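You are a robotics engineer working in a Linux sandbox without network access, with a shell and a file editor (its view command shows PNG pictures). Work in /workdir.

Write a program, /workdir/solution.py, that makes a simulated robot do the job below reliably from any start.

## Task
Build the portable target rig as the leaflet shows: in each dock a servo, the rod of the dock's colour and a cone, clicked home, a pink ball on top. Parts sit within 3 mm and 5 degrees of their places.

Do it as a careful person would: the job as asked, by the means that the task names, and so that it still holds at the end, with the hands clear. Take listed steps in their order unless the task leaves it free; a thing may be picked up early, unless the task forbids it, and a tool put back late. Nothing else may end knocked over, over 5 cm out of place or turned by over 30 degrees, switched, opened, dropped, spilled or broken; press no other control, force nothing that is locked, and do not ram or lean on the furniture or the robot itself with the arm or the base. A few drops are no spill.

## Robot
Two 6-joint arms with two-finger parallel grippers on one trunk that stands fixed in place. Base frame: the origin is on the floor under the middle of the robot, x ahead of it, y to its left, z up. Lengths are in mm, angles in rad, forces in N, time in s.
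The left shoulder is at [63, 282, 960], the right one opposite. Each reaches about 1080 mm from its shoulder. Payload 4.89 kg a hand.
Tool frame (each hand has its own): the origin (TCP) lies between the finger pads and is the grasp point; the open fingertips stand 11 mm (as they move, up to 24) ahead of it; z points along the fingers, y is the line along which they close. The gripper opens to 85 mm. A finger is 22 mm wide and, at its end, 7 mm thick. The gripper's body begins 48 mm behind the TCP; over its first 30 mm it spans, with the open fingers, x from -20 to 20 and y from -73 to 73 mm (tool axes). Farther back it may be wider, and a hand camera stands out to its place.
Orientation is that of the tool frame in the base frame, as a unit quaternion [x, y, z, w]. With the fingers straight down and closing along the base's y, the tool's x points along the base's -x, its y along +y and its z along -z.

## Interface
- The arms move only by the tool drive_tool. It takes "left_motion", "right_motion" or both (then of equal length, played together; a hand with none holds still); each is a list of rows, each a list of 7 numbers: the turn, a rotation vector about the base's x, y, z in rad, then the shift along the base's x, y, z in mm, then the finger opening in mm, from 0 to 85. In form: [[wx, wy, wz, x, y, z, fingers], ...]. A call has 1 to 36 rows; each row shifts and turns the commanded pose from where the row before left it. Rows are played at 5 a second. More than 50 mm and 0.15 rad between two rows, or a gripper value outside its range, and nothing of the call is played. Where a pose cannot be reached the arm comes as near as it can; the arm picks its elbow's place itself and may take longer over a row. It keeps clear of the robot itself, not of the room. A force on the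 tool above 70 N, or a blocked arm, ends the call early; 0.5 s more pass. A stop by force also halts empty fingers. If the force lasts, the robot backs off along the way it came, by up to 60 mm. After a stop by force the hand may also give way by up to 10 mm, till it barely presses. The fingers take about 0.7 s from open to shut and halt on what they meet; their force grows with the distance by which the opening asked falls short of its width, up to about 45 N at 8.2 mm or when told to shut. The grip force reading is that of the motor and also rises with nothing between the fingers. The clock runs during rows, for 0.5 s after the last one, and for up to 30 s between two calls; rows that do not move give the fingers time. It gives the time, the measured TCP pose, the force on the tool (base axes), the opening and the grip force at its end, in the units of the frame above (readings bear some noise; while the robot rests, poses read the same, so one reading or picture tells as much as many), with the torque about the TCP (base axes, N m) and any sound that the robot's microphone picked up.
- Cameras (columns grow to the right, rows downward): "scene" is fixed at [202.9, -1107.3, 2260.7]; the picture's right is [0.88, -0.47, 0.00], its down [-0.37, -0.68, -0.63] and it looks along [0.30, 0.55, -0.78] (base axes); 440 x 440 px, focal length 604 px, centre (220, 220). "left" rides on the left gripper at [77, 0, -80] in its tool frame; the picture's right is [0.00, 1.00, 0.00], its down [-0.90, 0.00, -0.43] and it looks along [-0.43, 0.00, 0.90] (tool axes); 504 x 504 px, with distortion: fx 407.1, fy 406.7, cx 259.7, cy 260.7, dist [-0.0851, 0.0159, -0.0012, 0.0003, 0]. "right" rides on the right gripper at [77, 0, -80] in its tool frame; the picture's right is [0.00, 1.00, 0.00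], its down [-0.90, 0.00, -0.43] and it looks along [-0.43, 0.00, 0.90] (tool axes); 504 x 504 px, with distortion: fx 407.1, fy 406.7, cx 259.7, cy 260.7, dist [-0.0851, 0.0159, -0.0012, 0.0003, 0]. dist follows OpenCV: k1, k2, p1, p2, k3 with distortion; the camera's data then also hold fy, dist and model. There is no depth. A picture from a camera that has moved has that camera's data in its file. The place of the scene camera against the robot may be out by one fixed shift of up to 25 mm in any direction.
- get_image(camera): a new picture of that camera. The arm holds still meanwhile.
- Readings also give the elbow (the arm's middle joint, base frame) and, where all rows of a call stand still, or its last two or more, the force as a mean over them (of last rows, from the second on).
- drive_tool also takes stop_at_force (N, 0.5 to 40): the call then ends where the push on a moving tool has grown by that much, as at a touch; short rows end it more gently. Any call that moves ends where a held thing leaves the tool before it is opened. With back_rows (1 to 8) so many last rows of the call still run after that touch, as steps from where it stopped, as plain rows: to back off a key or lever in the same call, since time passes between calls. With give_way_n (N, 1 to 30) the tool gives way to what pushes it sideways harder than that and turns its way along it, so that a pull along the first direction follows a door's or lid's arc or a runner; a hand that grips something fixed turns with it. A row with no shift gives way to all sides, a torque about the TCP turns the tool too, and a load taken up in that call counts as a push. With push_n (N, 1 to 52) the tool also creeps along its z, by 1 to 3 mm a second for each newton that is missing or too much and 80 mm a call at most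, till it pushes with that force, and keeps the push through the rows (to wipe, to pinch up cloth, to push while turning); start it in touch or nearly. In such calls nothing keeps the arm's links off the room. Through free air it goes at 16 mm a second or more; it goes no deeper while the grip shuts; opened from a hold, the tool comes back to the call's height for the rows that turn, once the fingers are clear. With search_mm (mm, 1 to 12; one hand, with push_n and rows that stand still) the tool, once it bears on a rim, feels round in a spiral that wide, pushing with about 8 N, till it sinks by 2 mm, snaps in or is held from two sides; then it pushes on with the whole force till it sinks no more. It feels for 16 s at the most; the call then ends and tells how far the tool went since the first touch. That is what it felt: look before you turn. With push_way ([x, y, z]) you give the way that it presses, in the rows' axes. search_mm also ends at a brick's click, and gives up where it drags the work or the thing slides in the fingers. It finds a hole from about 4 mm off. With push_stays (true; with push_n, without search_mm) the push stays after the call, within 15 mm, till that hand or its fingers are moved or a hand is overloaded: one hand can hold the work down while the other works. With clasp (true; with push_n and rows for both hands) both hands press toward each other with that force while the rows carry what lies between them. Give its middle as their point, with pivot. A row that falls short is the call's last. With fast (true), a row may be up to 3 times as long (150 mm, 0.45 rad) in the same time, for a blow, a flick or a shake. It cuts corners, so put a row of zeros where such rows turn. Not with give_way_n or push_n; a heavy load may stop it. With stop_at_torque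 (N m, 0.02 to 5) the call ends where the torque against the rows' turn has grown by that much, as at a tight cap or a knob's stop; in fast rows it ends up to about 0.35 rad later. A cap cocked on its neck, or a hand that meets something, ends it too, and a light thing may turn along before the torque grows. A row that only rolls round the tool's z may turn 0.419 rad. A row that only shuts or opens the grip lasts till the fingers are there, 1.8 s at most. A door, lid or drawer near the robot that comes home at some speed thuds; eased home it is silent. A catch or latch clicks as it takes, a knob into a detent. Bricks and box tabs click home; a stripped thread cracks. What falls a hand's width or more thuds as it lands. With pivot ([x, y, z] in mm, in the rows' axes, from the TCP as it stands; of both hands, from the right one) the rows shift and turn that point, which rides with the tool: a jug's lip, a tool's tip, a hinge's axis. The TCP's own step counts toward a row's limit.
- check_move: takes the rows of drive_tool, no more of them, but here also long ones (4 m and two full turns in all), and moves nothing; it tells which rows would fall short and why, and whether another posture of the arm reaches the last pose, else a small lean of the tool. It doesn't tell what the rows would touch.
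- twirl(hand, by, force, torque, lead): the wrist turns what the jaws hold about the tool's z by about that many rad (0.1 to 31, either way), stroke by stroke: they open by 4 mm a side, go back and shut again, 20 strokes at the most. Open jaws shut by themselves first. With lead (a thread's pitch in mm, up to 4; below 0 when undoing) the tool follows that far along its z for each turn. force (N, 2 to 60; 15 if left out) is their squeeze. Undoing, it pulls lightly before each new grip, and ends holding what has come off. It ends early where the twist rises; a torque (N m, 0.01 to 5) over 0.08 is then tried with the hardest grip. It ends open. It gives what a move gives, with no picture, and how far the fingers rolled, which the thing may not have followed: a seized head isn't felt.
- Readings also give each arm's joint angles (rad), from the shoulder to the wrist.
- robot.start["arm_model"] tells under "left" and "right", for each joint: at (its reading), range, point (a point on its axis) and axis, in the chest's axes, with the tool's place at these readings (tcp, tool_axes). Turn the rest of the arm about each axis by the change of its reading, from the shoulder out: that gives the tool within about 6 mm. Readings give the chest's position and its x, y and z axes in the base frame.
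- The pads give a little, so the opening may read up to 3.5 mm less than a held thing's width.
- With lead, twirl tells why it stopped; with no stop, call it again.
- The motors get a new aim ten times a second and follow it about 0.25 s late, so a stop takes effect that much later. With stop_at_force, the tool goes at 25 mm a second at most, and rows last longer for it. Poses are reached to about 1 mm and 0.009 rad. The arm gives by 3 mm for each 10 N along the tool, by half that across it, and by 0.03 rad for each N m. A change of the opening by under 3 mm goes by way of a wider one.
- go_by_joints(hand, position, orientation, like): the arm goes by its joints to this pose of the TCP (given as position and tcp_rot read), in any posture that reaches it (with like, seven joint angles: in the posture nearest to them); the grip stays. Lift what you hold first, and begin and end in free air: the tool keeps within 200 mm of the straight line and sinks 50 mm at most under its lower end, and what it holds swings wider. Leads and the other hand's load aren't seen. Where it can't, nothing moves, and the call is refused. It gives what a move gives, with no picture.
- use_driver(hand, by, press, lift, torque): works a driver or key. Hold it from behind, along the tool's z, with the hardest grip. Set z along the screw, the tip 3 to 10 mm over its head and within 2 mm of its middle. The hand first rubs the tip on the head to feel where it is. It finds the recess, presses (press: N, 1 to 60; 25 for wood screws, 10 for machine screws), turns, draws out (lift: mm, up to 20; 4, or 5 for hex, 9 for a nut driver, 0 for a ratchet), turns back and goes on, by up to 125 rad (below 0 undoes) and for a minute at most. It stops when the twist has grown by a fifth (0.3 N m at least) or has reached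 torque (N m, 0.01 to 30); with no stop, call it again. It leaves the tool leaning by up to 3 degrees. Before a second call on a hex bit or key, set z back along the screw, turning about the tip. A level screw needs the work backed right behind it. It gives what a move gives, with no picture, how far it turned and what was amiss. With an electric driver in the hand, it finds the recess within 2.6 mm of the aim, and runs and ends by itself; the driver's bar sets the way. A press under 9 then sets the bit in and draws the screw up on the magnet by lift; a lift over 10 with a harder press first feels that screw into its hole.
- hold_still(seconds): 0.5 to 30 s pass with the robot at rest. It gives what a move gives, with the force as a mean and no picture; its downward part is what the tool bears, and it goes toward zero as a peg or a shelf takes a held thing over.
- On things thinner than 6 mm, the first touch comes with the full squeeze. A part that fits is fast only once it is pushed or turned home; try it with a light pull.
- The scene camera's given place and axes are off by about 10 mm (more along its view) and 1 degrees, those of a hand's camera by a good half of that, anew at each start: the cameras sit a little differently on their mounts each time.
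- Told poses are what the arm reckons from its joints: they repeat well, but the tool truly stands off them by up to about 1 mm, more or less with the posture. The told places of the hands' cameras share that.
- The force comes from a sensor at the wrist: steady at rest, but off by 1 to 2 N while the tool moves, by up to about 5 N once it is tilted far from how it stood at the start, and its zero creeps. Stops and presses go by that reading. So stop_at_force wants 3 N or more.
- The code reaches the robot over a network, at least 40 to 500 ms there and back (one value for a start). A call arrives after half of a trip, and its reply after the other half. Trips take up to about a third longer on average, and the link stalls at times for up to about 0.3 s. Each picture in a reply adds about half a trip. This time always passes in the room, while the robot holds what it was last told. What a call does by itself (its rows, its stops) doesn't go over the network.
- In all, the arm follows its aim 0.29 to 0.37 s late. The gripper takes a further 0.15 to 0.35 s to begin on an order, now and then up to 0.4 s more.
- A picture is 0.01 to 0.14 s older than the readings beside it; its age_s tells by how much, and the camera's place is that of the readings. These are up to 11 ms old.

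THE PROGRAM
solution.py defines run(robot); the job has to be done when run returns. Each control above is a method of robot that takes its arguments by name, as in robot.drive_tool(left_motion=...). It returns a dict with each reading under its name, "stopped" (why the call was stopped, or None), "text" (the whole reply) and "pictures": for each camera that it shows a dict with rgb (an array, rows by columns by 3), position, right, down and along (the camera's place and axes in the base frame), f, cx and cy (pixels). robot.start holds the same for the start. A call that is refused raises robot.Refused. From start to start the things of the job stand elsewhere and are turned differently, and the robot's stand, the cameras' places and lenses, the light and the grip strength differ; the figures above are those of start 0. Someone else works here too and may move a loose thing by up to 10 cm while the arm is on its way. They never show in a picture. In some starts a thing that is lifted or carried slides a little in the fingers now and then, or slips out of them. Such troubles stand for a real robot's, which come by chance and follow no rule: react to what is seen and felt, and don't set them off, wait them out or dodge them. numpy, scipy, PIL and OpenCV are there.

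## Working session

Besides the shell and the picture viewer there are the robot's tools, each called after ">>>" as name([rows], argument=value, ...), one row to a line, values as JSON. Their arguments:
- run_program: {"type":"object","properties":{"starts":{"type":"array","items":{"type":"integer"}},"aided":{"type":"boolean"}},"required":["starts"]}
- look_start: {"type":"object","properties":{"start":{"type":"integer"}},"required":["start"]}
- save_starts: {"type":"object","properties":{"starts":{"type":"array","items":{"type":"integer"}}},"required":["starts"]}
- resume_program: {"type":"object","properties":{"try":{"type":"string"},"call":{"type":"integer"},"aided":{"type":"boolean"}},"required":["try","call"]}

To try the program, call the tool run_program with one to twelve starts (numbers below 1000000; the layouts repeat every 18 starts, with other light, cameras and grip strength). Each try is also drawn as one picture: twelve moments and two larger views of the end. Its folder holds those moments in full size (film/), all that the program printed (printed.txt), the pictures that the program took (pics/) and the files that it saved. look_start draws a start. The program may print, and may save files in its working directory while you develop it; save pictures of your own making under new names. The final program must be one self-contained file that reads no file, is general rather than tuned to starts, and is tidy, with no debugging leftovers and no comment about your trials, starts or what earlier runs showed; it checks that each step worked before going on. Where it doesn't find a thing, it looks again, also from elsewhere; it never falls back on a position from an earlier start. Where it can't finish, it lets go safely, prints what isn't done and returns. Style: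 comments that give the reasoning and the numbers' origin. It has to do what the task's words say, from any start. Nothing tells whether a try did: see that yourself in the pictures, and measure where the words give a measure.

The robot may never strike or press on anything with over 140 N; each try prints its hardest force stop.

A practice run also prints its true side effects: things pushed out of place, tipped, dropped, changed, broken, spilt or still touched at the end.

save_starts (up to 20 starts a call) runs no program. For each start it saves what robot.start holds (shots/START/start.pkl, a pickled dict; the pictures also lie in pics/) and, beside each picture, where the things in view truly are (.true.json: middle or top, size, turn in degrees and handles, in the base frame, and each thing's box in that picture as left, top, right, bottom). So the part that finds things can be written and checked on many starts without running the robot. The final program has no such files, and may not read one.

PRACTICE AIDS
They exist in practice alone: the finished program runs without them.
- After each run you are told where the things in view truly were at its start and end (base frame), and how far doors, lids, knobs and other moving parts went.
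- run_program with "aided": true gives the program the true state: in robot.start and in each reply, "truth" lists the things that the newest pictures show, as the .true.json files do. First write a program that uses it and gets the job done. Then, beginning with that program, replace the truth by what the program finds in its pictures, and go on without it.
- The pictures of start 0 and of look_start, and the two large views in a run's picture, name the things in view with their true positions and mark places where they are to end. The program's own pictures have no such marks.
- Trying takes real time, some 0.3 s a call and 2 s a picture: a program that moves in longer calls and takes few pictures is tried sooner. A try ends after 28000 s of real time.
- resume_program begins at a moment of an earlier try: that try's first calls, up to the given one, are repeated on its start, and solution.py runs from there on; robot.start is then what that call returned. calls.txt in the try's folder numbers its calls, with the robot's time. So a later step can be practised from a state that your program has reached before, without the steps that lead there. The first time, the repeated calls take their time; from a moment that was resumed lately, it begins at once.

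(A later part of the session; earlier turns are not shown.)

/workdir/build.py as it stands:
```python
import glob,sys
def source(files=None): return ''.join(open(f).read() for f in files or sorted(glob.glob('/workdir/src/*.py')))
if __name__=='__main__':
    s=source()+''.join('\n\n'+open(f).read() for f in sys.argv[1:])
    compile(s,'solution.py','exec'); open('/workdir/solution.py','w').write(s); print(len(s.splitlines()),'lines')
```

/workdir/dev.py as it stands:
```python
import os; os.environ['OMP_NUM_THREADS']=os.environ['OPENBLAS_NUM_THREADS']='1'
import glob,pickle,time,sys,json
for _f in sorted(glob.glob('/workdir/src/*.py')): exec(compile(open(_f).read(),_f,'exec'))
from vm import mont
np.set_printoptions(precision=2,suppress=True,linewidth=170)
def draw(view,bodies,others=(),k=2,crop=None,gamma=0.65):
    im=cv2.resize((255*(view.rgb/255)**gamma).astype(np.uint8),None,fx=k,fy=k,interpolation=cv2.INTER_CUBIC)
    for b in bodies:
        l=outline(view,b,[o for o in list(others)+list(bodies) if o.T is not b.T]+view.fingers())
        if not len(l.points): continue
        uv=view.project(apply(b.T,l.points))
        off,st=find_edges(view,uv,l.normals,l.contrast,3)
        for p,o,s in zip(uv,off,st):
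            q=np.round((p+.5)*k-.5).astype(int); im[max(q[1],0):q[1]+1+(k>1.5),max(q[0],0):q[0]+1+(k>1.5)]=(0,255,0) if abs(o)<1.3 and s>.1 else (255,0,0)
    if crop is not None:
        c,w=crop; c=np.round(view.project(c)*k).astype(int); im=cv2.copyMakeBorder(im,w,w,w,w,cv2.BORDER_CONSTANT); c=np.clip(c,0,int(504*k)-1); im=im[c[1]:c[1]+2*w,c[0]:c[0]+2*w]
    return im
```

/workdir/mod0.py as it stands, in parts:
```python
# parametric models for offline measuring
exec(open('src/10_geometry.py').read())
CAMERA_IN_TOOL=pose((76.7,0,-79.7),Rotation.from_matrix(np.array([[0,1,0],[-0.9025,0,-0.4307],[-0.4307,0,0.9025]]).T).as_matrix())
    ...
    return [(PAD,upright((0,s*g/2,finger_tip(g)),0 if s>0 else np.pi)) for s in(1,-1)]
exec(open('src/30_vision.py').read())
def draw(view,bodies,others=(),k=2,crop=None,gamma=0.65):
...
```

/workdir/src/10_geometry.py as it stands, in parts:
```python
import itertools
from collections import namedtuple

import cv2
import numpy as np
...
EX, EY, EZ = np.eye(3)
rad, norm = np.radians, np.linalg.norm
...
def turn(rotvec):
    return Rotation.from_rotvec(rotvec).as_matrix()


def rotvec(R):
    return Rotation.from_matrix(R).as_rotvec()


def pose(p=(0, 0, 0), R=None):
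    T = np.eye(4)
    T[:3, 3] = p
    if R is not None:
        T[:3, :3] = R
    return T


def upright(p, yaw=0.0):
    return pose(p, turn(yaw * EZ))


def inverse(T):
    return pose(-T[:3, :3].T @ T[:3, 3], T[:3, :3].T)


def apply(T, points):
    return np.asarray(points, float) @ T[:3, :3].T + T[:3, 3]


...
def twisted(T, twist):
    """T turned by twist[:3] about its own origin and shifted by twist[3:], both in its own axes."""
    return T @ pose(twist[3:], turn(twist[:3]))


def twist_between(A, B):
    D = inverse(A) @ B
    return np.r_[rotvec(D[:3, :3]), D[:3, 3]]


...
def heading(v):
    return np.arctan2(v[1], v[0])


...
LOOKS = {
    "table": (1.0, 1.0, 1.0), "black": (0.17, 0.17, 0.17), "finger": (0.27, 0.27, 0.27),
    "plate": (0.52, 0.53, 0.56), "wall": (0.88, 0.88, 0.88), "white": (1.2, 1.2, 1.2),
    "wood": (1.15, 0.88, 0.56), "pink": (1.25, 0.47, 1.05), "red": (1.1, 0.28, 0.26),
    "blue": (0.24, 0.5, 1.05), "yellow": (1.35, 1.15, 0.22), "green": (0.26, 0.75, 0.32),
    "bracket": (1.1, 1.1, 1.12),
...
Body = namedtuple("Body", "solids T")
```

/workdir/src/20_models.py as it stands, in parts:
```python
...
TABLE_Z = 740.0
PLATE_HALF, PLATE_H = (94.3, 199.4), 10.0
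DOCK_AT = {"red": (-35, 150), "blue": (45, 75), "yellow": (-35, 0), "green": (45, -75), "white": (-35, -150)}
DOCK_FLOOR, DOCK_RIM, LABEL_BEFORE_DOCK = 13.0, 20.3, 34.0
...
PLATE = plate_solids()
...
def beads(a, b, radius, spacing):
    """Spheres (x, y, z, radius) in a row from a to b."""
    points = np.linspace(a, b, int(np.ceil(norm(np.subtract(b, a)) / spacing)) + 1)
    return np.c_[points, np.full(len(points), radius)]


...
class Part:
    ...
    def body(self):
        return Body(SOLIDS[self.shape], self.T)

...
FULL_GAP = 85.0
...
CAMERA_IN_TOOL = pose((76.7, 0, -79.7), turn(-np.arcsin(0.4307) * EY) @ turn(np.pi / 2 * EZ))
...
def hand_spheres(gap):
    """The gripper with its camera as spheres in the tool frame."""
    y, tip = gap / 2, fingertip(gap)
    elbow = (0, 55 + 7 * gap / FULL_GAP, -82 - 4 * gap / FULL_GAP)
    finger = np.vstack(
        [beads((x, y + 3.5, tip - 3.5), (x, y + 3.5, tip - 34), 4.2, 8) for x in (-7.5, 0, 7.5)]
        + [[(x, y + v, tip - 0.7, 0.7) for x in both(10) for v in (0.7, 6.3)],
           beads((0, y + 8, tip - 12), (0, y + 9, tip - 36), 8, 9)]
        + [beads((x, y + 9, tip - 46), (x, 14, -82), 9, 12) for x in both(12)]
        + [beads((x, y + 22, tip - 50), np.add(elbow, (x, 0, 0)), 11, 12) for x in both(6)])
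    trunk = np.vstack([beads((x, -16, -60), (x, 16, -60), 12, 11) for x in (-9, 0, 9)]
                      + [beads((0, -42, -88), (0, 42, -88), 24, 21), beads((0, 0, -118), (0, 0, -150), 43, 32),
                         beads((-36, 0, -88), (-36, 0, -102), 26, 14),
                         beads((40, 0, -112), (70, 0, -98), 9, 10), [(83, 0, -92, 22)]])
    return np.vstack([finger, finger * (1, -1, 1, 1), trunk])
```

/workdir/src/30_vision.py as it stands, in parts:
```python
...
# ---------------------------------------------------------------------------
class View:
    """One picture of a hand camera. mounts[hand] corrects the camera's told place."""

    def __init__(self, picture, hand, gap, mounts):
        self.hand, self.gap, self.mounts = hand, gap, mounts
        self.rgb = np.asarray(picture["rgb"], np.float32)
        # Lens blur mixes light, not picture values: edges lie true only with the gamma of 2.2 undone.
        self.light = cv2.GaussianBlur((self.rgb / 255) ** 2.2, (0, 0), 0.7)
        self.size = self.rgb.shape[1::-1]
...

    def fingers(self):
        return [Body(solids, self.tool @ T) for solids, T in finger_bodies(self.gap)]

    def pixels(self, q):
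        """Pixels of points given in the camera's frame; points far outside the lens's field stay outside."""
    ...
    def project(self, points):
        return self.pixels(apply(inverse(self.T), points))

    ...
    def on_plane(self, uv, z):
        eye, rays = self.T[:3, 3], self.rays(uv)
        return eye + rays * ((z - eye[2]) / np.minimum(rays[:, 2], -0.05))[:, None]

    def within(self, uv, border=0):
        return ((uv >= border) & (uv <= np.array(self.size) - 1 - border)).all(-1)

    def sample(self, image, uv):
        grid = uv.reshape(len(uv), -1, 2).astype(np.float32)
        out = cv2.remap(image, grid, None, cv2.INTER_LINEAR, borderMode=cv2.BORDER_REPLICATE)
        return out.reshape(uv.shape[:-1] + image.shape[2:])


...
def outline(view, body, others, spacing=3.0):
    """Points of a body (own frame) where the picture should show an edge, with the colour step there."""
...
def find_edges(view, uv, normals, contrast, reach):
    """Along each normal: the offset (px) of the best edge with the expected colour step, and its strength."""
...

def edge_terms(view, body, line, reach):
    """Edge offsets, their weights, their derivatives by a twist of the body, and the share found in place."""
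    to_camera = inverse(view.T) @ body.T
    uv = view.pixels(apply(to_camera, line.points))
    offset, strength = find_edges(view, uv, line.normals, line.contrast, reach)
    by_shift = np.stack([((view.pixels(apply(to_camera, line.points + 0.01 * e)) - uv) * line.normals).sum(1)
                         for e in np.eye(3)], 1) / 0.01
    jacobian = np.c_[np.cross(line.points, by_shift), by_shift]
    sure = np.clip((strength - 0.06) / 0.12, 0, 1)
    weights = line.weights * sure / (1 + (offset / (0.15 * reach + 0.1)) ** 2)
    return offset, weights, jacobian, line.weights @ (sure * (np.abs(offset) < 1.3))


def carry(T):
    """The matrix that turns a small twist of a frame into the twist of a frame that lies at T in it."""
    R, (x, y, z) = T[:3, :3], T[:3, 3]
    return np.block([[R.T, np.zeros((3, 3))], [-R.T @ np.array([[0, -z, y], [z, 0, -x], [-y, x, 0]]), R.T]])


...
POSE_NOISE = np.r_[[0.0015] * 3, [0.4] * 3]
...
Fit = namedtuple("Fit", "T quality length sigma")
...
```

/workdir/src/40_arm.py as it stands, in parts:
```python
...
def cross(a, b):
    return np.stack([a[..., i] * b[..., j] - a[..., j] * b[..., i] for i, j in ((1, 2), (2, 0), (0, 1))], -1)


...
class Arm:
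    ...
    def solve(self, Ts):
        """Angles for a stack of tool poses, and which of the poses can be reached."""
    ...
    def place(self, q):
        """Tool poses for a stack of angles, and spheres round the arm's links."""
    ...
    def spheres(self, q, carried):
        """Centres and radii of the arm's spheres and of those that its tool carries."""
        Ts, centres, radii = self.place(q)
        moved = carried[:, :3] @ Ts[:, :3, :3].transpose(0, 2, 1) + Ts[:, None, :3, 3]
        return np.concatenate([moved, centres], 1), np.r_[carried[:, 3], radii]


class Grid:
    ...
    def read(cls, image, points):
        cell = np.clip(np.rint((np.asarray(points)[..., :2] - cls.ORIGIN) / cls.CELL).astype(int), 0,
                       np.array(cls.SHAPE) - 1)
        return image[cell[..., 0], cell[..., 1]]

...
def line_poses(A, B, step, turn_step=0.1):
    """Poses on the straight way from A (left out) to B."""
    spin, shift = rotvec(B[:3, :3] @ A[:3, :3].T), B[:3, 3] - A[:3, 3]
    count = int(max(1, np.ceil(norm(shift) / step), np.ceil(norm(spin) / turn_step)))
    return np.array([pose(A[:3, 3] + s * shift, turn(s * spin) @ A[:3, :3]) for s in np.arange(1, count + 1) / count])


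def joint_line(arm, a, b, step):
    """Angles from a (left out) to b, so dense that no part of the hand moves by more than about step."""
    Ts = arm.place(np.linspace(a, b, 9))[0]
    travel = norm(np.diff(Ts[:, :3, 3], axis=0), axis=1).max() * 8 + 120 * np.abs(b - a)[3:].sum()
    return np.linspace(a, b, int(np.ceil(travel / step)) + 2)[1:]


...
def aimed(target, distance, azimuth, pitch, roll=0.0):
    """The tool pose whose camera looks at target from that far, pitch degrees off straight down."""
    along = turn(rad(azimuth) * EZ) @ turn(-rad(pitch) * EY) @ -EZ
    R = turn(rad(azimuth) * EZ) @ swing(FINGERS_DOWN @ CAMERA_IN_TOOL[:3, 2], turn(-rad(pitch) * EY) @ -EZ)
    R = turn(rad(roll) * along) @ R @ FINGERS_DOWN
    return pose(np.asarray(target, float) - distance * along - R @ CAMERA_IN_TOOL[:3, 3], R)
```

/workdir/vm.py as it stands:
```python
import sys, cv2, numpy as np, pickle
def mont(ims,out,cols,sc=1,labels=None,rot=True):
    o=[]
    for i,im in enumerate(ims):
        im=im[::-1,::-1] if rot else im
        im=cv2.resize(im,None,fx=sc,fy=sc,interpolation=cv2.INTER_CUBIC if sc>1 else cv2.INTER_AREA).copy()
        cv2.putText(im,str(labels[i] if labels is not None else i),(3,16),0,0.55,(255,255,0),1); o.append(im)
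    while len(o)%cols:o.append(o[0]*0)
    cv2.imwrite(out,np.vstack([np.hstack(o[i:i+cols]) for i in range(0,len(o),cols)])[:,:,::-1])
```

View /workdir/v/a.png

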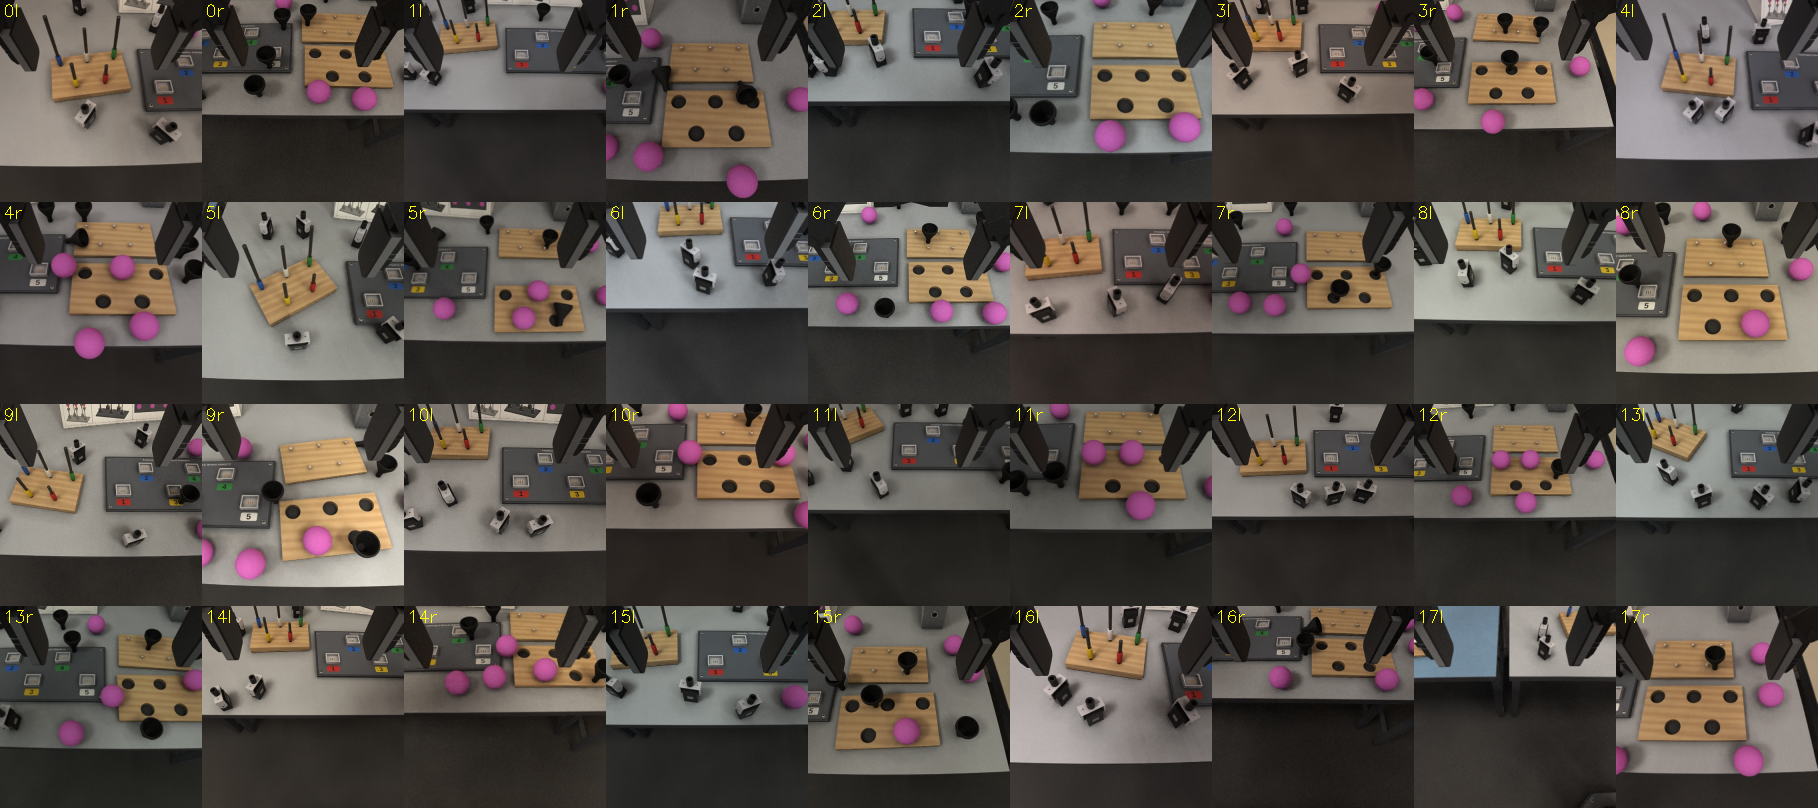

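```bash
cd /workdir && python3 - <<'EOF'
import re
p='src/30_vision.py'; s=open(p).read()
a=s.index('class View:'); b=s.index('    def fingers(self):')
s=s[:a]+'''class Camera:
    """What is learned about a hand camera: how it really sits, its lens's scale and its colour for the table."""

    def __init__(self):
        self.mount, self.zoom, self.grey = np.eye(4), 1.0, np.full(3, 128.0)


def chroma(colour):
    """Colour without brightness, so that shade does not change it."""
    level = np.log(np.asarray(colour) + 0.04)
    return level - level.mean(-1, keepdims=True)


HUES = ["table", "wood", "pink", "red", "blue", "yellow", "green"]


class View:
    """One picture of a hand camera."""

    def __init__(self, picture, camera, gap):
        self.camera, self.gap = camera, gap
        self.rgb = np.asarray(picture["rgb"], np.float32)
        # Lens blur mixes light, not picture values: edges lie true only with the gamma of 2.2 undone.
        self.light = cv2.GaussianBlur((self.rgb / 255) ** 2.2, (0, 0), 0.7)
        self.size = self.rgb.shape[1::-1]
        self.told_focal = np.array([picture["f"], picture["fy"]], float)
        self.centre = np.array([picture["cx"], picture["cy"]], float)
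        self.dist = np.array(picture["dist"], float)
        axes = np.array([picture[k] for k in ("right", "down", "along")], float).T
        self.told = pose(picture["position"], Rotation.from_matrix(axes).as_matrix())
        self.nudge = np.eye(4)

    @property
    def T(self):
        return self.told @ self.nudge @ self.camera.mount

    @property
    def focal(self):
        return self.told_focal * self.camera.zoom

    @property
    def tool(self):
        return self.told @ self.nudge @ inverse(CAMERA_IN_TOOL)

    @cached_property
    def colour(self):
        """The picture in multiples of the table's colour."""
        return cv2.GaussianBlur(self.rgb, (0, 0), 0.8) / self.camera.grey.astype(np.float32)

    @cached_property
    def hue(self):
        """For each pixel the index of the nearest of HUES; dark pixels have none and count as grey."""
        known = chroma([LOOKS[name] for name in HUES]).astype(np.float32)
        nearest = ((known ** 2).sum(1) - 2 * chroma(self.colour) @ known.T).argmin(2)
        return np.where(self.colour.max(2) > 0.3, nearest, 0).astype(np.uint8)

    def mask(self, name):
        return (self.hue == HUES.index(name)).astype(np.uint8)

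    def blobs(self, name, least):
        """Centres (px) of the patches of a colour that have at least so many pixels."""
        _, _, stats, centres = cv2.connectedComponentsWithStats(self.mask(name))
        return centres[1:][stats[1:, cv2.CC_STAT_AREA] >= least]

'''+s[b:]
open(p,'w').write(s)
p='src/10_geometry.py'; s=open(p).read()
s=s.replace("from collections import namedtuple\n","from collections import namedtuple\nfrom functools import cached_property\n")
open(p,'w').write(s)
p='src/20_models.py'; s=open(p).read()
s=s.replace("elbow = (0, 55 + 7 * gap / FULL_GAP, -82 - 4 * gap / FULL_GAP)","elbow = (0, 58 + 5 * gap / FULL_GAP, -72 - 14 * gap / FULL_GAP)")
s=s.replace("beads((40, 0, -112), (70, 0, -98), 9, 10), [(83, 0, -92, 22)]","beads((38, 0, -120), (70, 0, -104), 9, 10), [(82, 0, -94, 22)]")
open(p,'w').write(s)
EOF
cat > src/35_plate.py <<'EOF'


# ---------------------------------------------------------------------------
# The plate: finding it, and calibrating the cameras on it
# ---------------------------------------------------------------------------
LABELS = {colour: np.array([x - LABEL_BEFORE_DOCK, y, PLATE_H]) for colour, (x, y) in DOCK_AT.items() if colour in HUES}


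def table_colour(views):
    """Plate, wood and parts are darker in blue than the table, and what is paler is rare."""
    area = np.mgrid[620:1050:6, -550:550:6, TABLE_Z:TABLE_Z + 1].reshape(3, -1).T
    colours = []
    for view in views:
        uv = view.project(area)
        colours.append(view.sample(view.rgb, uv[view.within(uv, 30)]))
    colours = np.vstack(colours)
    low, high = np.percentile(colours[:, 2], (55, 85))
    return np.median(colours[(colours[:, 2] >= low) & (colours[:, 2] <= high)], axis=0)


def find_plate(views):
    """The plate's rough pose from its coloured labels, or None: any two propose one, and most sightings win."""
    seen = {colour: np.vstack([np.zeros((0, 3))] + [view.on_plane(uv, TABLE_Z + PLATE_H) for view in views
                                                    for uv in view.blobs(colour, 40)]) for colour in LABELS}
    best, best_score = None, 2.5
    for a, b in itertools.combinations(LABELS, 2):
        for p, q in itertools.product(seen[a], seen[b]):
            if abs(norm(q - p) - norm(LABELS[b] - LABELS[a])) < 12:
                R = turn((heading(q - p) - heading(LABELS[b] - LABELS[a])) * EZ)
                T = pose((p + q) / 2 - R @ (LABELS[a] + LABELS[b]) / 2, R)
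                nearness = [np.exp(-(norm(seen[c] - apply(T, LABELS[c]), axis=1) / 8) ** 2) for c in LABELS]
                score = sum(n.max(initial=0) + 0.05 * n.sum() for n in nearness)
                if score > best_score:
                    best, best_score = T, score
    return best


def label_terms(view, plate, reach):
    """Like edge_terms, for the centres of the labels: these tell a pose that is still far off."""
    points, offsets = [], []
    for colour, at in LABELS.items():
        uv = view.project(apply(plate, at))
        away = view.blobs(colour, 40) - uv
        if len(away) and view.within(uv, 10):
            points.append(at)
            offsets.append(away[norm(away, axis=1).argmin()])
    offsets = np.reshape(offsets, (-1, 2))
    weights = np.repeat(0.25 / (1 + (norm(offsets, axis=1) / (0.3 * reach)) ** 4), 2)
    points, normals = np.repeat(np.reshape(points, (-1, 3)), 2, axis=0), np.tile(np.eye(2), (len(offsets), 1))
    return points, normals, offsets.ravel(), weights, pixel_jacobian(view, plate, points, normals)


def calibrate(views, plate):
    """Adjust the cameras' mounts and lenses, each view's pose and the plate together; return the plate's Fit.

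    The plate lies flat on the table. Mounts are off by about 6 mm and 0.6 degrees, lenses by under 1 %."""
    cameras = list(dict.fromkeys(view.camera for view in views))
    first_view = 6 + 7 * len(cameras)
    spread = np.r_[1e-5, 1e-5, 1, 100, 100, 0.01, np.tile([0.01] * 3 + [6] * 3 + [0.01], len(cameras)),
                   np.tile(POSE_NOISE, len(views))]
    for reach in (100, 50, 25, 15, 8, 6, 4, 3, 3, 2, 2):
        state = np.r_[np.zeros(6),
                      np.ravel([np.r_[twist_between(np.eye(4), c.mount), c.zoom - 1] for c in cameras]),
                      np.ravel([twist_between(np.eye(4), view.nudge) for view in views])]
        H, g, found, length = np.diag(spread ** -2.0), -state / spread ** 2, 0.0, 0.0
        for index, view in enumerate(views):
            if reach > 10:
                points, normals, offset, weights, J = label_terms(view, plate, reach)
            else:
                line = outline(view, Body(PLATE, plate), view.fingers(), spacing=5)
                if len(line.points) < 4:
                    continue
                points, normals = line.points, line.normals
                offset, weights, J, hits = edge_terms(view, Body(PLATE, plate), line, reach)
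                found, length = found + hits, length + line.weights.sum()
            A = np.zeros((len(offset), len(spread)))
            own, lens = first_view + 6 * index, 6 + 7 * cameras.index(view.camera)
            A[:, :6] = J
            A[:, lens:lens + 6] = -J @ carry(inverse(view.T) @ plate)
            A[:, lens + 6] = ((view.project(apply(plate, points)) - view.centre) * normals).sum(1)
            A[:, own:own + 6] = -J @ carry(inverse(view.told @ view.nudge) @ plate)
            H, g = H + (A.T * weights) @ A, g + (A.T * weights) @ offset
        step = np.linalg.solve(H, g)
        plate = twisted(plate, step[:6])
        for camera, change in zip(cameras, step[6:first_view].reshape(-1, 7)):
            camera.mount, camera.zoom = twisted(camera.mount, change[:6]), camera.zoom + change[6]
        for view, change in zip(views, step[first_view:].reshape(-1, 6)):
            view.nudge = twisted(view.nudge, change)
    return Fit(plate, found / max(length, 1), length, np.sqrt(np.diag(np.linalg.inv(H)))[:6])
EOF
python3 - <<'EOF'
p='/workdir/src/30_vision.py'; s=open(p).read()
a=s.index('def edge_terms'); b=s.index('def carry')
s=s[:a]+'''def pixel_jacobian(view, T, points, normals):
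    """How a twist of a body at T moves its points along the normals in the picture."""
    to_camera = inverse(view.T) @ T
    uv = view.pixels(apply(to_camera, points))
    by_shift = np.stack([((view.pixels(apply(to_camera, points + 0.01 * e)) - uv) * normals).sum(1)
                         for e in np.eye(3)], 1) / 0.01
    return np.c_[np.cross(points, by_shift), by_shift]


def edge_terms(view, body, line, reach):
    """Edge offsets, their weights, their derivatives by a twist of the body, and the share found in place."""
    uv = view.project(apply(body.T, line.points))
    offset, strength = find_edges(view, uv, line.normals, line.contrast, reach)
    sure = np.clip((strength - 0.06) / 0.12, 0, 1)
    weights = line.weights * sure / (1 + (offset / (0.15 * reach + 0.1)) ** 2)
    hits = line.weights @ (sure * (np.abs(offset) < 1.3))
    return offset, weights, pixel_jacobian(view, body.T, line.points, line.normals), hits


'''+s[b:]
s=s.replace('''        grid = uv.reshape(len(uv), -1, 2).astype(np.float32)
        out = cv2.remap(image, grid, None, cv2.INTER_LINEAR, borderMode=cv2.BORDER_REPLICATE)
        return out.reshape(uv.shape[:-1] + image.shape[2:])''','''        count = uv.size // 2
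        grid = np.resize(uv.astype(np.float32), (count // 1000 + 1, min(count + 1, 1000), 2))
        out = cv2.remap(image, grid, None, cv2.INTER_LINEAR, borderMode=cv2.BORDER_REPLICATE)
        return out.reshape((-1,) + image.shape[2:])[:count].reshape(uv.shape[:-1] + image.shape[2:])''')
open(p,'w').write(s)
EOF
cat > t.py <<'EOF'
from dev import *
ims=[];lab=[]
pal=np.array([(90,90,90),(200,150,80),(255,0,255),(255,0,0),(0,80,255),(255,255,0),(0,255,0)],np.uint8)
for s in range(18):
    S=pickle.load(open(f'shots/{s}/start.pkl','rb'))
    for h in ('left','right'):
        c=Camera(); v=View(S['pictures'][h],c,85); c.grey=table_colour([v])
        T=find_plate([v]); 
        if T is not None: print(s,h,c.grey,T[:3,3],np.degrees(heading(T[:3,0])))
        ims.append(pal[v.hue]); lab.append(f'{s}{h[0]}')
mont(ims,'v/a.png',9,0.4,labels=lab)
S=[s for s in pickle.load(open('runs/004_start0/views.pkl','rb')) if s['tag']=='plate']
cams={h:Camera() for h in HANDS}
V=[View(s['pic'],cams[s['hand']],85) for s in S]
for h in HANDS: cams[h].grey=table_colour([v for v in V if v.camera is cams[h]])
T=find_plate(V[:3]); print(T[:3,3]); t=time.time()
F=calibrate(V,T); print(time.time()-t,F.T[:3,3],F.quality,F.sigma)
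for c in cams.values(): print(c.grey,twist_between(np.eye(4),c.mount)*[57.3,57.3,57.3,1,1,1],c.zoom)
EOF
python3 t.py
```

```text
0 right [141.77 113.1   83.75] [829.36 -34.08 740.  ] 0.8201268795708091
2 left [131.91 134.57 130.29] [821.45 -65.64 740.  ] 0.09043655710499195
3 left [143.1  128.   116.13] [826.08  80.59 740.  ] 0.39658142735907737
7 left [135.3  121.52 112.17] [827.96 -67.08 740.  ] 0.9707436784425441
9 left [145.9  141.67 133.44] [824.11 -21.7  740.  ] -0.3292552121180343
10 left [130.52 124.67 117.53] [824.14 -64.66 740.  ] -0.302724425605583
12 left [125.34 119.34 111.42] [826.92 -67.84 740.  ] -0.03228647338292366
13 left [142.94 146.41 141.79] [ 830.38 -124.76  740.  ] 0.06740748879080195
13 right [102.31 102.41  86.64] [ 831.9  -126.53  740.  ] -0.4671722697849503
14 left [152.71 145.54 134.75] [840.93  26.09 740.  ] 0.04434321607021371
15 left [128.08 132.78 127.52] [819.59  79.53 740.  ] -1.1524569645900449
[823.89 -18.03 740.  ]
1.9135653972625732 [825.55 -19.43 740.  ] 0.9341815174388999 [0.   0.   0.   0.14 0.15 0.01]
[118.16 108.66 100.21] [ 0.22 -0.24  0.71 -0.7   3.4  -3.24] 0.9953723192732027
[115.71 107.62  98.68] [ 0.46 -0.09 -0.27  1.36  0.14 -8.93] 0.9954434598614503
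```

View /workdir/v/a.png

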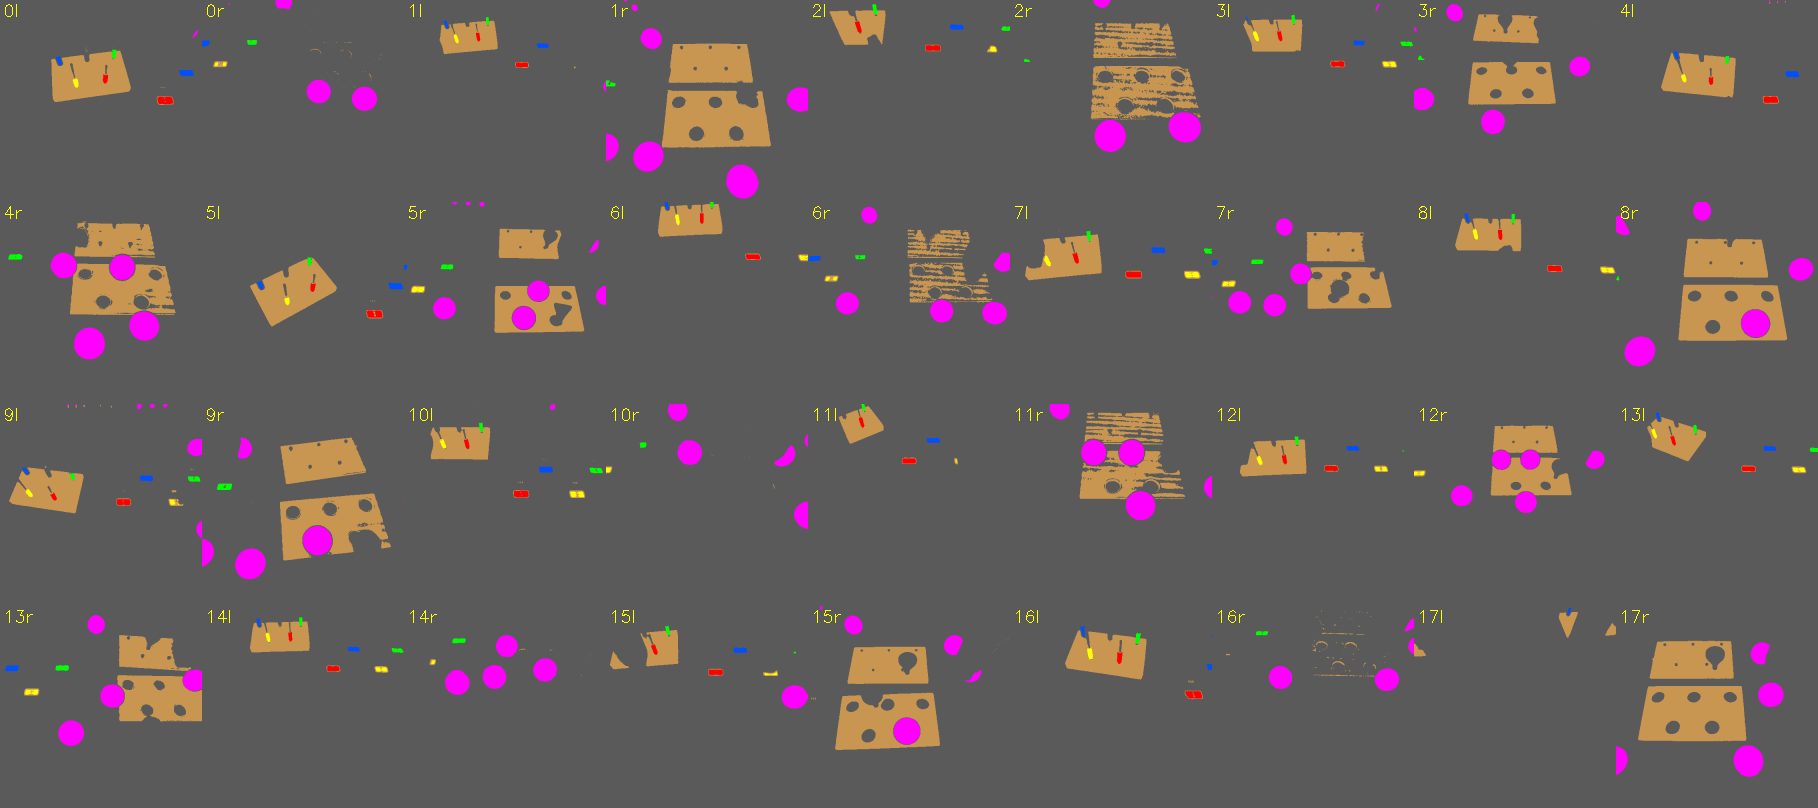

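```bash
cd /workdir && python3 - <<'EOF'
p='src/35_plate.py'; s=open(p).read()
s=s.replace('''    """Plate, wood and parts are darker in blue than the table, and what is paler is rare."""''','''    """Of the nearly grey things in the work area, plate and parts are darker than the table, and few are paler."""''')
s=s.replace('''    low, high = np.percentile(colours[:, 2], (55, 85))
    return np.median(colours[(colours[:, 2] >= low) & (colours[:, 2] <= high)], axis=0)''','''    colours = colours[norm(chroma(colours), axis=1) < 0.27]
    low, high = np.percentile(colours[:, 1], (50, 80))
    return np.median(colours[(colours[:, 1] >= low) & (colours[:, 1] <= high)], axis=0)''')
open(p,'w').write(s)
EOF
cat > src/50_hands.py <<'EOF'


# ---------------------------------------------------------------------------
# Driving the arms
# ---------------------------------------------------------------------------
ROW_MM, ROW_RAD, ROWS_A_CALL = 46.0, 0.14, 36


class Hand:
    """One arm with its gripper and camera. Both hands share the newest readings."""

    def __init__(self, name, robot, readings):
        self.name, self.robot, self.readings = name, robot, readings
        self.arm, self.camera, self.side = Arm(name, robot.start), Camera(), HANDS[name]
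        self.opening = FULL_GAP

    def read(self, key):
        return np.asarray(self.readings[f"{self.name}_{key}"], float)

    @property
    def tool(self):
        return pose(self.read("position"), Rotation.from_quat(self.read("tcp_rot")).as_matrix())

    @property
    def gap(self):
        return float(np.clip(self.read("finger_gap"), 0, FULL_GAP))

    @property
    def angles(self):
        return self.arm.solve(self.tool[None])[0][0]

    def play(self, rows, **options):
        """Play rows of turn and shift, in as many calls as it takes; return the last reply."""
        rows = [[*map(float, row), float(self.opening)] for row in rows]
        for first in range(0, len(rows), ROWS_A_CALL):
            reply = self.robot.drive_tool(**{f"{self.name}_motion": rows[first:first + ROWS_A_CALL]}, **options)
            self.readings.update(reply)
            if reply["stopped"]:
                break
        return reply

    def follow(self, poses, settle=1, **options):
        """Go through poses that are no more than a row apart, then let the arm catch up for some rows."""
        chain = [self.tool, *poses]
        rows = [np.r_[rotvec(B[:3, :3] @ A[:3, :3].T), B[:3, 3] - A[:3, 3]] for A, B in zip(chain, chain[1:])]
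        return self.play(rows + [np.zeros(6)] * settle, **options)

    def move(self, goal, step=ROW_MM, **options):
        return self.follow(line_poses(self.tool, goal, step, ROW_RAD), **options)

    def travel(self, corners, **options):
        """Go along straight lines in joint space."""
        chain = [self.angles, *corners]
        dense = self.arm.place(np.vstack([joint_line(self.arm, a, b, 4) for a, b in zip(chain, chain[1:])]))[0]
        ends = np.cumsum([len(joint_line(self.arm, a, b, 4)) for a, b in zip(chain, chain[1:])]) - 1
        poses = [self.tool]
        for index, T in enumerate(dense):
            step = twist_between(poses[-1], T)
            if index in ends or norm(step[3:]) > ROW_MM - 6 or norm(step[:3]) > ROW_RAD - 0.035:
                poses.append(T)
        return self.follow(poses[1:], **options)

    def set_fingers(self, opening, rows=1):
        self.opening = opening
        return self.play([np.zeros(6)] * rows)

    def look(self):
        picture = self.robot.get_image(camera=self.name)["pictures"][self.name]
        return View(picture, self.camera, self.gap)
EOF
cat > x_collect.py <<'EOF'
def run(robot):
    import pickle
    readings = dict(robot.start)
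    hands = {n: Hand(n, robot, readings) for n in HANDS}
    store = []
    def go(h, T, tag):
        q, ok = h.arm.solve(T[None])
        if not ok[0]:
            print('unreach', h.name, tag); return None
        r = h.travel([q[0]])
        if r['stopped'] or norm(h.tool[:3, 3] - T[:3, 3]) > 2.5: print(h.name, tag, r['stopped'], h.tool[:3, 3] - T[:3, 3])
        if tag:
            p = robot.get_image(camera=h.name)['pictures'][h.name]
            store.append({'tag': tag, 'hand': h.name, 'pic': p, 'read': {k: v for k, v in readings.items() if k not in ('pictures', 'text', 'arm_model')}})
            return View(p, h.camera, h.gap)
    park = lambda h: go(h, pose((480, 420 * h.side, 1080), FINGERS_DOWN), None)
    park(hands['left'])
    for h in (hands['right'], hands['left']):
        V = [go(h, pose((697, h.side * y, 1120), FINGERS_DOWN), 'survey') for y in (560, 370, 180, -10)]
        h.camera.grey = table_colour(V)
        P = find_plate(V)
        if P is None:
            print('no plate'); P = upright((825, 0, 740))
        c = apply(P, (-10, 0, 10))
        for az, pitch, roll in ((-25, 38, 0), (-25, 20, 75), (-25, 20, -75)):
            go(h, aimed(c + (0, 30 * h.side, 0), 380, az * h.side, pitch, roll), 'plate')
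        for y in (200, 470):
            go(h, aimed((930, y * h.side, 760), 400, 0, 25), 'far')
        park(h)
    pickle.dump(store, open('views.pkl', 'wb'))
    print('t', readings['t'])
EOF
python3 build.py x_collect.py && cat > t.py <<'EOF'
from dev import *
S=pickle.load(open('shots/0/start.pkl','rb'))
for n,side in HANDS.items():
    a=Arm(n,S)
    Ts=[pose((697, side * y, 1120), FINGERS_DOWN) for y in (560, 370, 180, -10)]
    for py in (-125,0,90):
        Ts+=[aimed((815,py+30*side,750),380,az*side,p,r) for az,p,r in ((-25, 38, 0), (-25, 20, 75), (-25, 20, -75))]
    Ts+=[aimed((930,y*side,760),400,0,25) for y in (200,470)]
    q,ok=a.solve(np.array(Ts)); c,r=a.spheres(q,hand_spheres(85))
    for T,qq,o,cc in zip(Ts,q,ok,c): print(n,T[:3,3],qq,o,(cc[:,2]-r).min().round(),(cc[:,0]+r).max().round())
EOF
python3 t.py
```

```text
958 lines
left [ 697.  560. 1120.] [0.42 0.35 1.21 0.   0.   0.42] True 1108.0 759.0
left [ 697.  370. 1120.] [0.13 0.32 1.26 0.   0.   0.13] True 1108.0 759.0
left [ 697.  180. 1120.] [-0.16  0.43  1.11  0.    0.   -0.16] True 1108.0 759.0
left [ 697.  -10. 1120.] [-0.42  0.7   0.68  0.    0.   -0.42] True 1108.0 759.0
left [686.46 -35.06 988.21] [-0.46  0.59  1.26  0.22  0.   -0.02] True 975.0 727.0
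left [ 723.19  -89.38 1011.54] [-0.62  0.84  0.81  0.14  0.46  1.08] True 982.0 780.0
left [ 751.68  -28.28 1011.54] [-0.28  0.69  1.07  0.15 -0.46 -1.11] True 982.0 813.0
left [686.46  89.94 988.21] [-0.28  0.44  1.51  0.22 -0.03  0.15] True 975.0 727.0
left [ 723.19   35.62 1011.54] [-0.48  0.61  1.22  0.2   0.44  1.23] True 982.0 780.0
left [ 751.68   96.72 1011.54] [-0.11  0.57  1.25  0.07 -0.48 -0.92] True 982.0 813.0
left [686.46 179.94 988.21] [-0.14  0.35  1.63  0.21 -0.06  0.29] True 975.0 727.0
left [ 723.19  125.62 1011.54] [-0.37  0.5   1.42  0.26  0.41  1.36] True 982.0 780.0
left [ 751.68  186.72 1011.54] [ 0.02  0.51  1.32  0.   -0.48 -0.78] True 982.0 813.0
left [ 836.94  200.   1042.14] [-0.11  0.81  0.68 -0.01 -0.   -0.11] True 1030.0 900.0
left [ 836.94  470.   1042.14] [ 0.24  0.71  0.85 -0.01  0.    0.24] True 1030.0 900.0
right [ 697. -560. 1120.] [-0.42  0.35  1.21  0.    0.   -0.42] True 1108.0 759.0
right [ 697. -370. 1120.] [-0.13  0.32  1.26  0.    0.   -0.13] True 1108.0 759.0
right [ 697. -180. 1120.] [0.16 0.43 1.11 0.   0.   0.16] True 1108.0 759.0
right [ 697.   10. 1120.] [0.42 0.69 0.68 0.   0.   0.42] True 1108.0 759.0
right [ 686.46 -214.94  988.21] [ 0.08  0.33  1.66  0.2   0.07 -0.35] True 975.0 727.0
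right [ 751.68 -221.72 1011.54] [-0.07  0.5   1.34 -0.03  0.48  0.72] True 982.0 813.0
right [ 723.19 -160.62 1011.54] [ 0.32  0.46  1.48  0.28 -0.4  -1.41] True 982.0 780.0
right [686.46 -89.94 988.21] [ 0.28  0.43  1.51  0.22  0.03 -0.15] True 975.0 727.0
right [ 751.68  -96.72 1011.54] [0.11 0.57 1.26 0.07 0.48 0.92] True 982.0 813.0
right [ 723.19  -35.62 1011.54] [ 0.48  0.61  1.22  0.2  -0.44 -1.23] True 982.0 780.0
right [686.46   0.06 988.21] [ 0.41  0.54  1.34  0.22  0.01 -0.03] True 975.0 727.0
right [ 751.68   -6.72 1011.54] [0.23 0.65 1.13 0.13 0.47 1.06] True 982.0 813.0
right [ 723.19   54.38 1011.54] [ 0.59  0.77  0.95  0.16 -0.46 -1.12] True 982.0 780.0
right [ 836.94 -200.   1042.14] [ 0.11  0.81  0.68 -0.01  0.    0.11] True 1030.0 900.0
right [ 836.94 -470.   1042.14] [-0.24  0.71  0.85 -0.01 -0.   -0.24] True 1030.0 900.0
```

>>> run_program(starts=[0,1,2])

```text
start 0: the program ran to its end; ended at 63 s after 39 calls; force stops 0; side effects: none; picture: runs/006_start0/film.png
truly, at the start (base frame, mm): target ball middle [1002.0, -189.0, 769.0], turned -57.0 degrees; target ball middle [979.0, 19.0, 769.0], turned 96.0 degrees; target ball middle [717.0, -556.0, 769.0], turned -177.0 degrees; target ball middle [661.0, -289.0, 769.0], turned -20.0 degrees; target ball middle [642.0, -398.0, 769.0], turned -156.0 degrees; target servo middle [1092.0, 350.0, 782.0], turned -132.0 degrees; red grip rod middle [801.0, 276.0, 787.0], turned -82.0 degrees; ball cone middle [893.0, -193.0, 779.0], turned -9.0 degrees; target servo middle [657.0, 21.0, 782.0], turned -57.0 degrees; blue grip rod middle [855.0, 390.0, 827.0], turned -82.0 degrees; ball cone middle [912.0, -268.0, 779.0], turned 81.0 degrees; target servo middle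 [673.0, 158.0, 782.0], turned -136.0 degrees; yellow grip rod middle [791.0, 345.0, 797.0], turned -82.0 degrees; ball cone middle [1049.0, -338.0, 769.0], turned 43.0 degrees; target servo middle [712.0, 320.0, 782.0], turned 147.0 degrees; green grip rod middle [875.0, 252.0, 817.0], turned -82.0 degrees
truly, at the end (base frame, mm): target ball middle [1002.0, -189.0, 769.0], turned -57.0 degrees; target ball middle [979.0, 19.0, 769.0], turned 96.0 degrees; target ball middle [717.0, -556.0, 769.0], turned -177.0 degrees; target ball middle [661.0, -289.0, 769.0], turned -20.0 degrees; target ball middle [642.0, -398.0, 769.0], turned -156.0 degrees; target servo middle [1092.0, 350.0, 782.0], turned -132.0 degrees; red grip rod middle [801.0, 276.0, 787.0], turned -82.0 degrees; ball cone middle [893.0, -193.0, 779.0], turned -9.0 degrees; blue grip rod middle [855.0, 390.0, 827.0], turned -82.0 degrees; ball cone middle [912.0, -268.0, 779.0], turned 81.0 degrees; target servo middle [673.0, 158.0, 782.0], turned -136.0 degrees; yellow grip rod middle [791.0, 345.0, 797.0], turned -82.0 degrees; ball cone middle [1049.0, -338.0, 769.0], turned 43.0 degrees; target servo middle [712.0, 320.0, 782.0], turned 147.0 degrees; green grip rod middle [875.0, 252.0, 817.0], turned -82.0 degrees; ball cone middle [666.0, -140.0, 769.0], turned -22.0 degrees
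t 62.7

start 1: the program ran to its end; ended at 66 s after 39 calls; force stops 0; side effects: none; picture: runs/006_start1/film.png
truly, at the start (base frame, mm): target ball middle [971.0, -193.0, 769.0], turned 88.0 degrees; target ball middle [671.0, -135.0, 769.0], turned 175.0 degrees; target ball middle [781.0, -568.0, 769.0], turned -60.0 degrees; target ball middle [656.0, -233.0, 769.0], turned 126.0 degrees; target ball middle [612.0, -414.0, 769.0], turned 93.0 degrees; target servo middle [719.0, 475.0, 782.0], turned -89.0 degrees; red grip rod middle [843.0, 268.0, 787.0], turned -84.0 degrees; ball cone middle [974.0, 44.0, 769.0], turned -165.0 degrees; target servo middle [705.0, 395.0, 782.0], turned 156.0 degrees; blue grip rod middle [901.0, 380.0, 827.0], turned -84.0 degrees; ball cone middle [829.0, -150.0, 779.0], turned -56.0 degrees; target servo middle [834.0, 509.0, 782.0], turned -175.0 degrees; yellow grip rod middle [835.0, 338.0, 797.0], turned -84.0 degrees; ball cone middle [839.0, -242.0, 759.0], turned -83.0 degrees; target servo middle [974.0, 474.0, 782.0], turned -179.0 degrees; green grip rod middle [916.0, 241.0, 817.0], turned -84.0 degrees
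truly, at the end (base frame, mm): target ball middle [971.0, -193.0, 769.0], turned 88.0 degrees; target ball middle [671.0, -135.0, 769.0], turned 175.0 degrees; target ball middle [781.0, -568.0, 769.0], turned -60.0 degrees; target ball middle [656.0, -233.0, 769.0], turned 126.0 degrees; target ball middle [612.0, -414.0, 769.0], turned 93.0 degrees; target servo middle [719.0, 475.0, 782.0], turned -89.0 degrees; red grip rod middle [843.0, 268.0, 787.0], turned -84.0 degrees; ball cone middle [974.0, 44.0, 769.0], turned -165.0 degrees; target servo middle [705.0, 395.0, 782.0], turned 156.0 degrees; blue grip rod middle [901.0, 380.0, 827.0], turned -84.0 degrees; ball cone middle [829.0, -150.0, 779.0], turned -56.0 degrees; target servo middle [834.0, 509.0, 782.0], turned -175.0 degrees; yellow grip rod middle [835.0, 338.0, 797.0], turned -84.0 degrees; ball cone middle [839.0, -242.0, 759.0], turned -83.0 degrees; target servo middle [974.0, 474.0, 782.0], turned -179.0 degrees; green grip rod middle [916.0, 241.0, 817.0], turned -84.0 degrees
t 65.7

start 2: the program ran to its end; ended at 61 s after 39 calls; force stops 0; side effects: none; picture: runs/006_start2/film.png
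truly, at the start (base frame, mm): target ball middle [1061.0, -321.0, 769.0], turned 79.0 degrees; target ball middle [684.0, -608.0, 769.0], turned 23.0 degrees; target ball middle [880.0, -608.0, 769.0], turned -138.0 degrees; target ball middle [638.0, -343.0, 769.0], turned -30.0 degrees; target ball middle [653.0, -486.0, 769.0], turned 36.0 degrees; target servo middle [693.0, 333.0, 782.0], turned -4.0 degrees; red grip rod middle [801.0, 271.0, 787.0], turned -91.0 degrees; ball cone middle [876.0, -32.0, 779.0], turned 35.0 degrees; target servo middle [721.0, 217.0, 782.0], turned 26.0 degrees; blue grip rod middle [873.0, 375.0, 827.0], turned -91.0 degrees; ball cone middle [674.0, -220.0, 769.0], turned -44.0 degrees; target servo middle [692.0, 388.0, 782.0], turned -15.0 degrees; yellow grip rod middle [802.0, 341.0, 797.0], turned -91.0 degrees; ball cone middle [1019.0, -474.0, 769.0], turned -170.0 degrees; target servo middle [662.0, -31.0, 782.0], turned -168.0 degrees; green grip rod middle [871.0, 235.0, 817.0], turned -91.0 degrees
truly, at the end (base frame, mm): target ball middle [1061.0, -321.0, 769.0], turned 79.0 degrees; target ball middle [684.0, -608.0, 769.0], turned 23.0 degrees; target ball middle [880.0, -608.0, 769.0], turned -138.0 degrees; target ball middle [638.0, -343.0, 769.0], turned -30.0 degrees; target ball middle [653.0, -486.0, 769.0], turned 36.0 degrees; target servo middle [693.0, 333.0, 782.0], turned -4.0 degrees; red grip rod middle [801.0, 271.0, 787.0], turned -91.0 degrees; ball cone middle [876.0, -32.0, 779.0], turned 35.0 degrees; target servo middle [721.0, 217.0, 782.0], turned 26.0 degrees; blue grip rod middle [873.0, 375.0, 827.0], turned -91.0 degrees; ball cone middle [674.0, -220.0, 769.0], turned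 -44.0 degrees; target servo middle [692.0, 388.0, 782.0], turned -15.0 degrees; yellow grip rod middle [802.0, 341.0, 797.0], turned -91.0 degrees; ball cone middle [1019.0, -474.0, 769.0], turned -170.0 degrees; target servo middle [662.0, -31.0, 782.0], turned -168.0 degrees; green grip rod middle [871.0, 235.0, 817.0], turned -91.0 degrees
t 61.1
```

```bash
ls /workdir/runs
```

```text
002_start1
003_start0
004_start0
005_start0
006_start0
006_start1
006_start2
```

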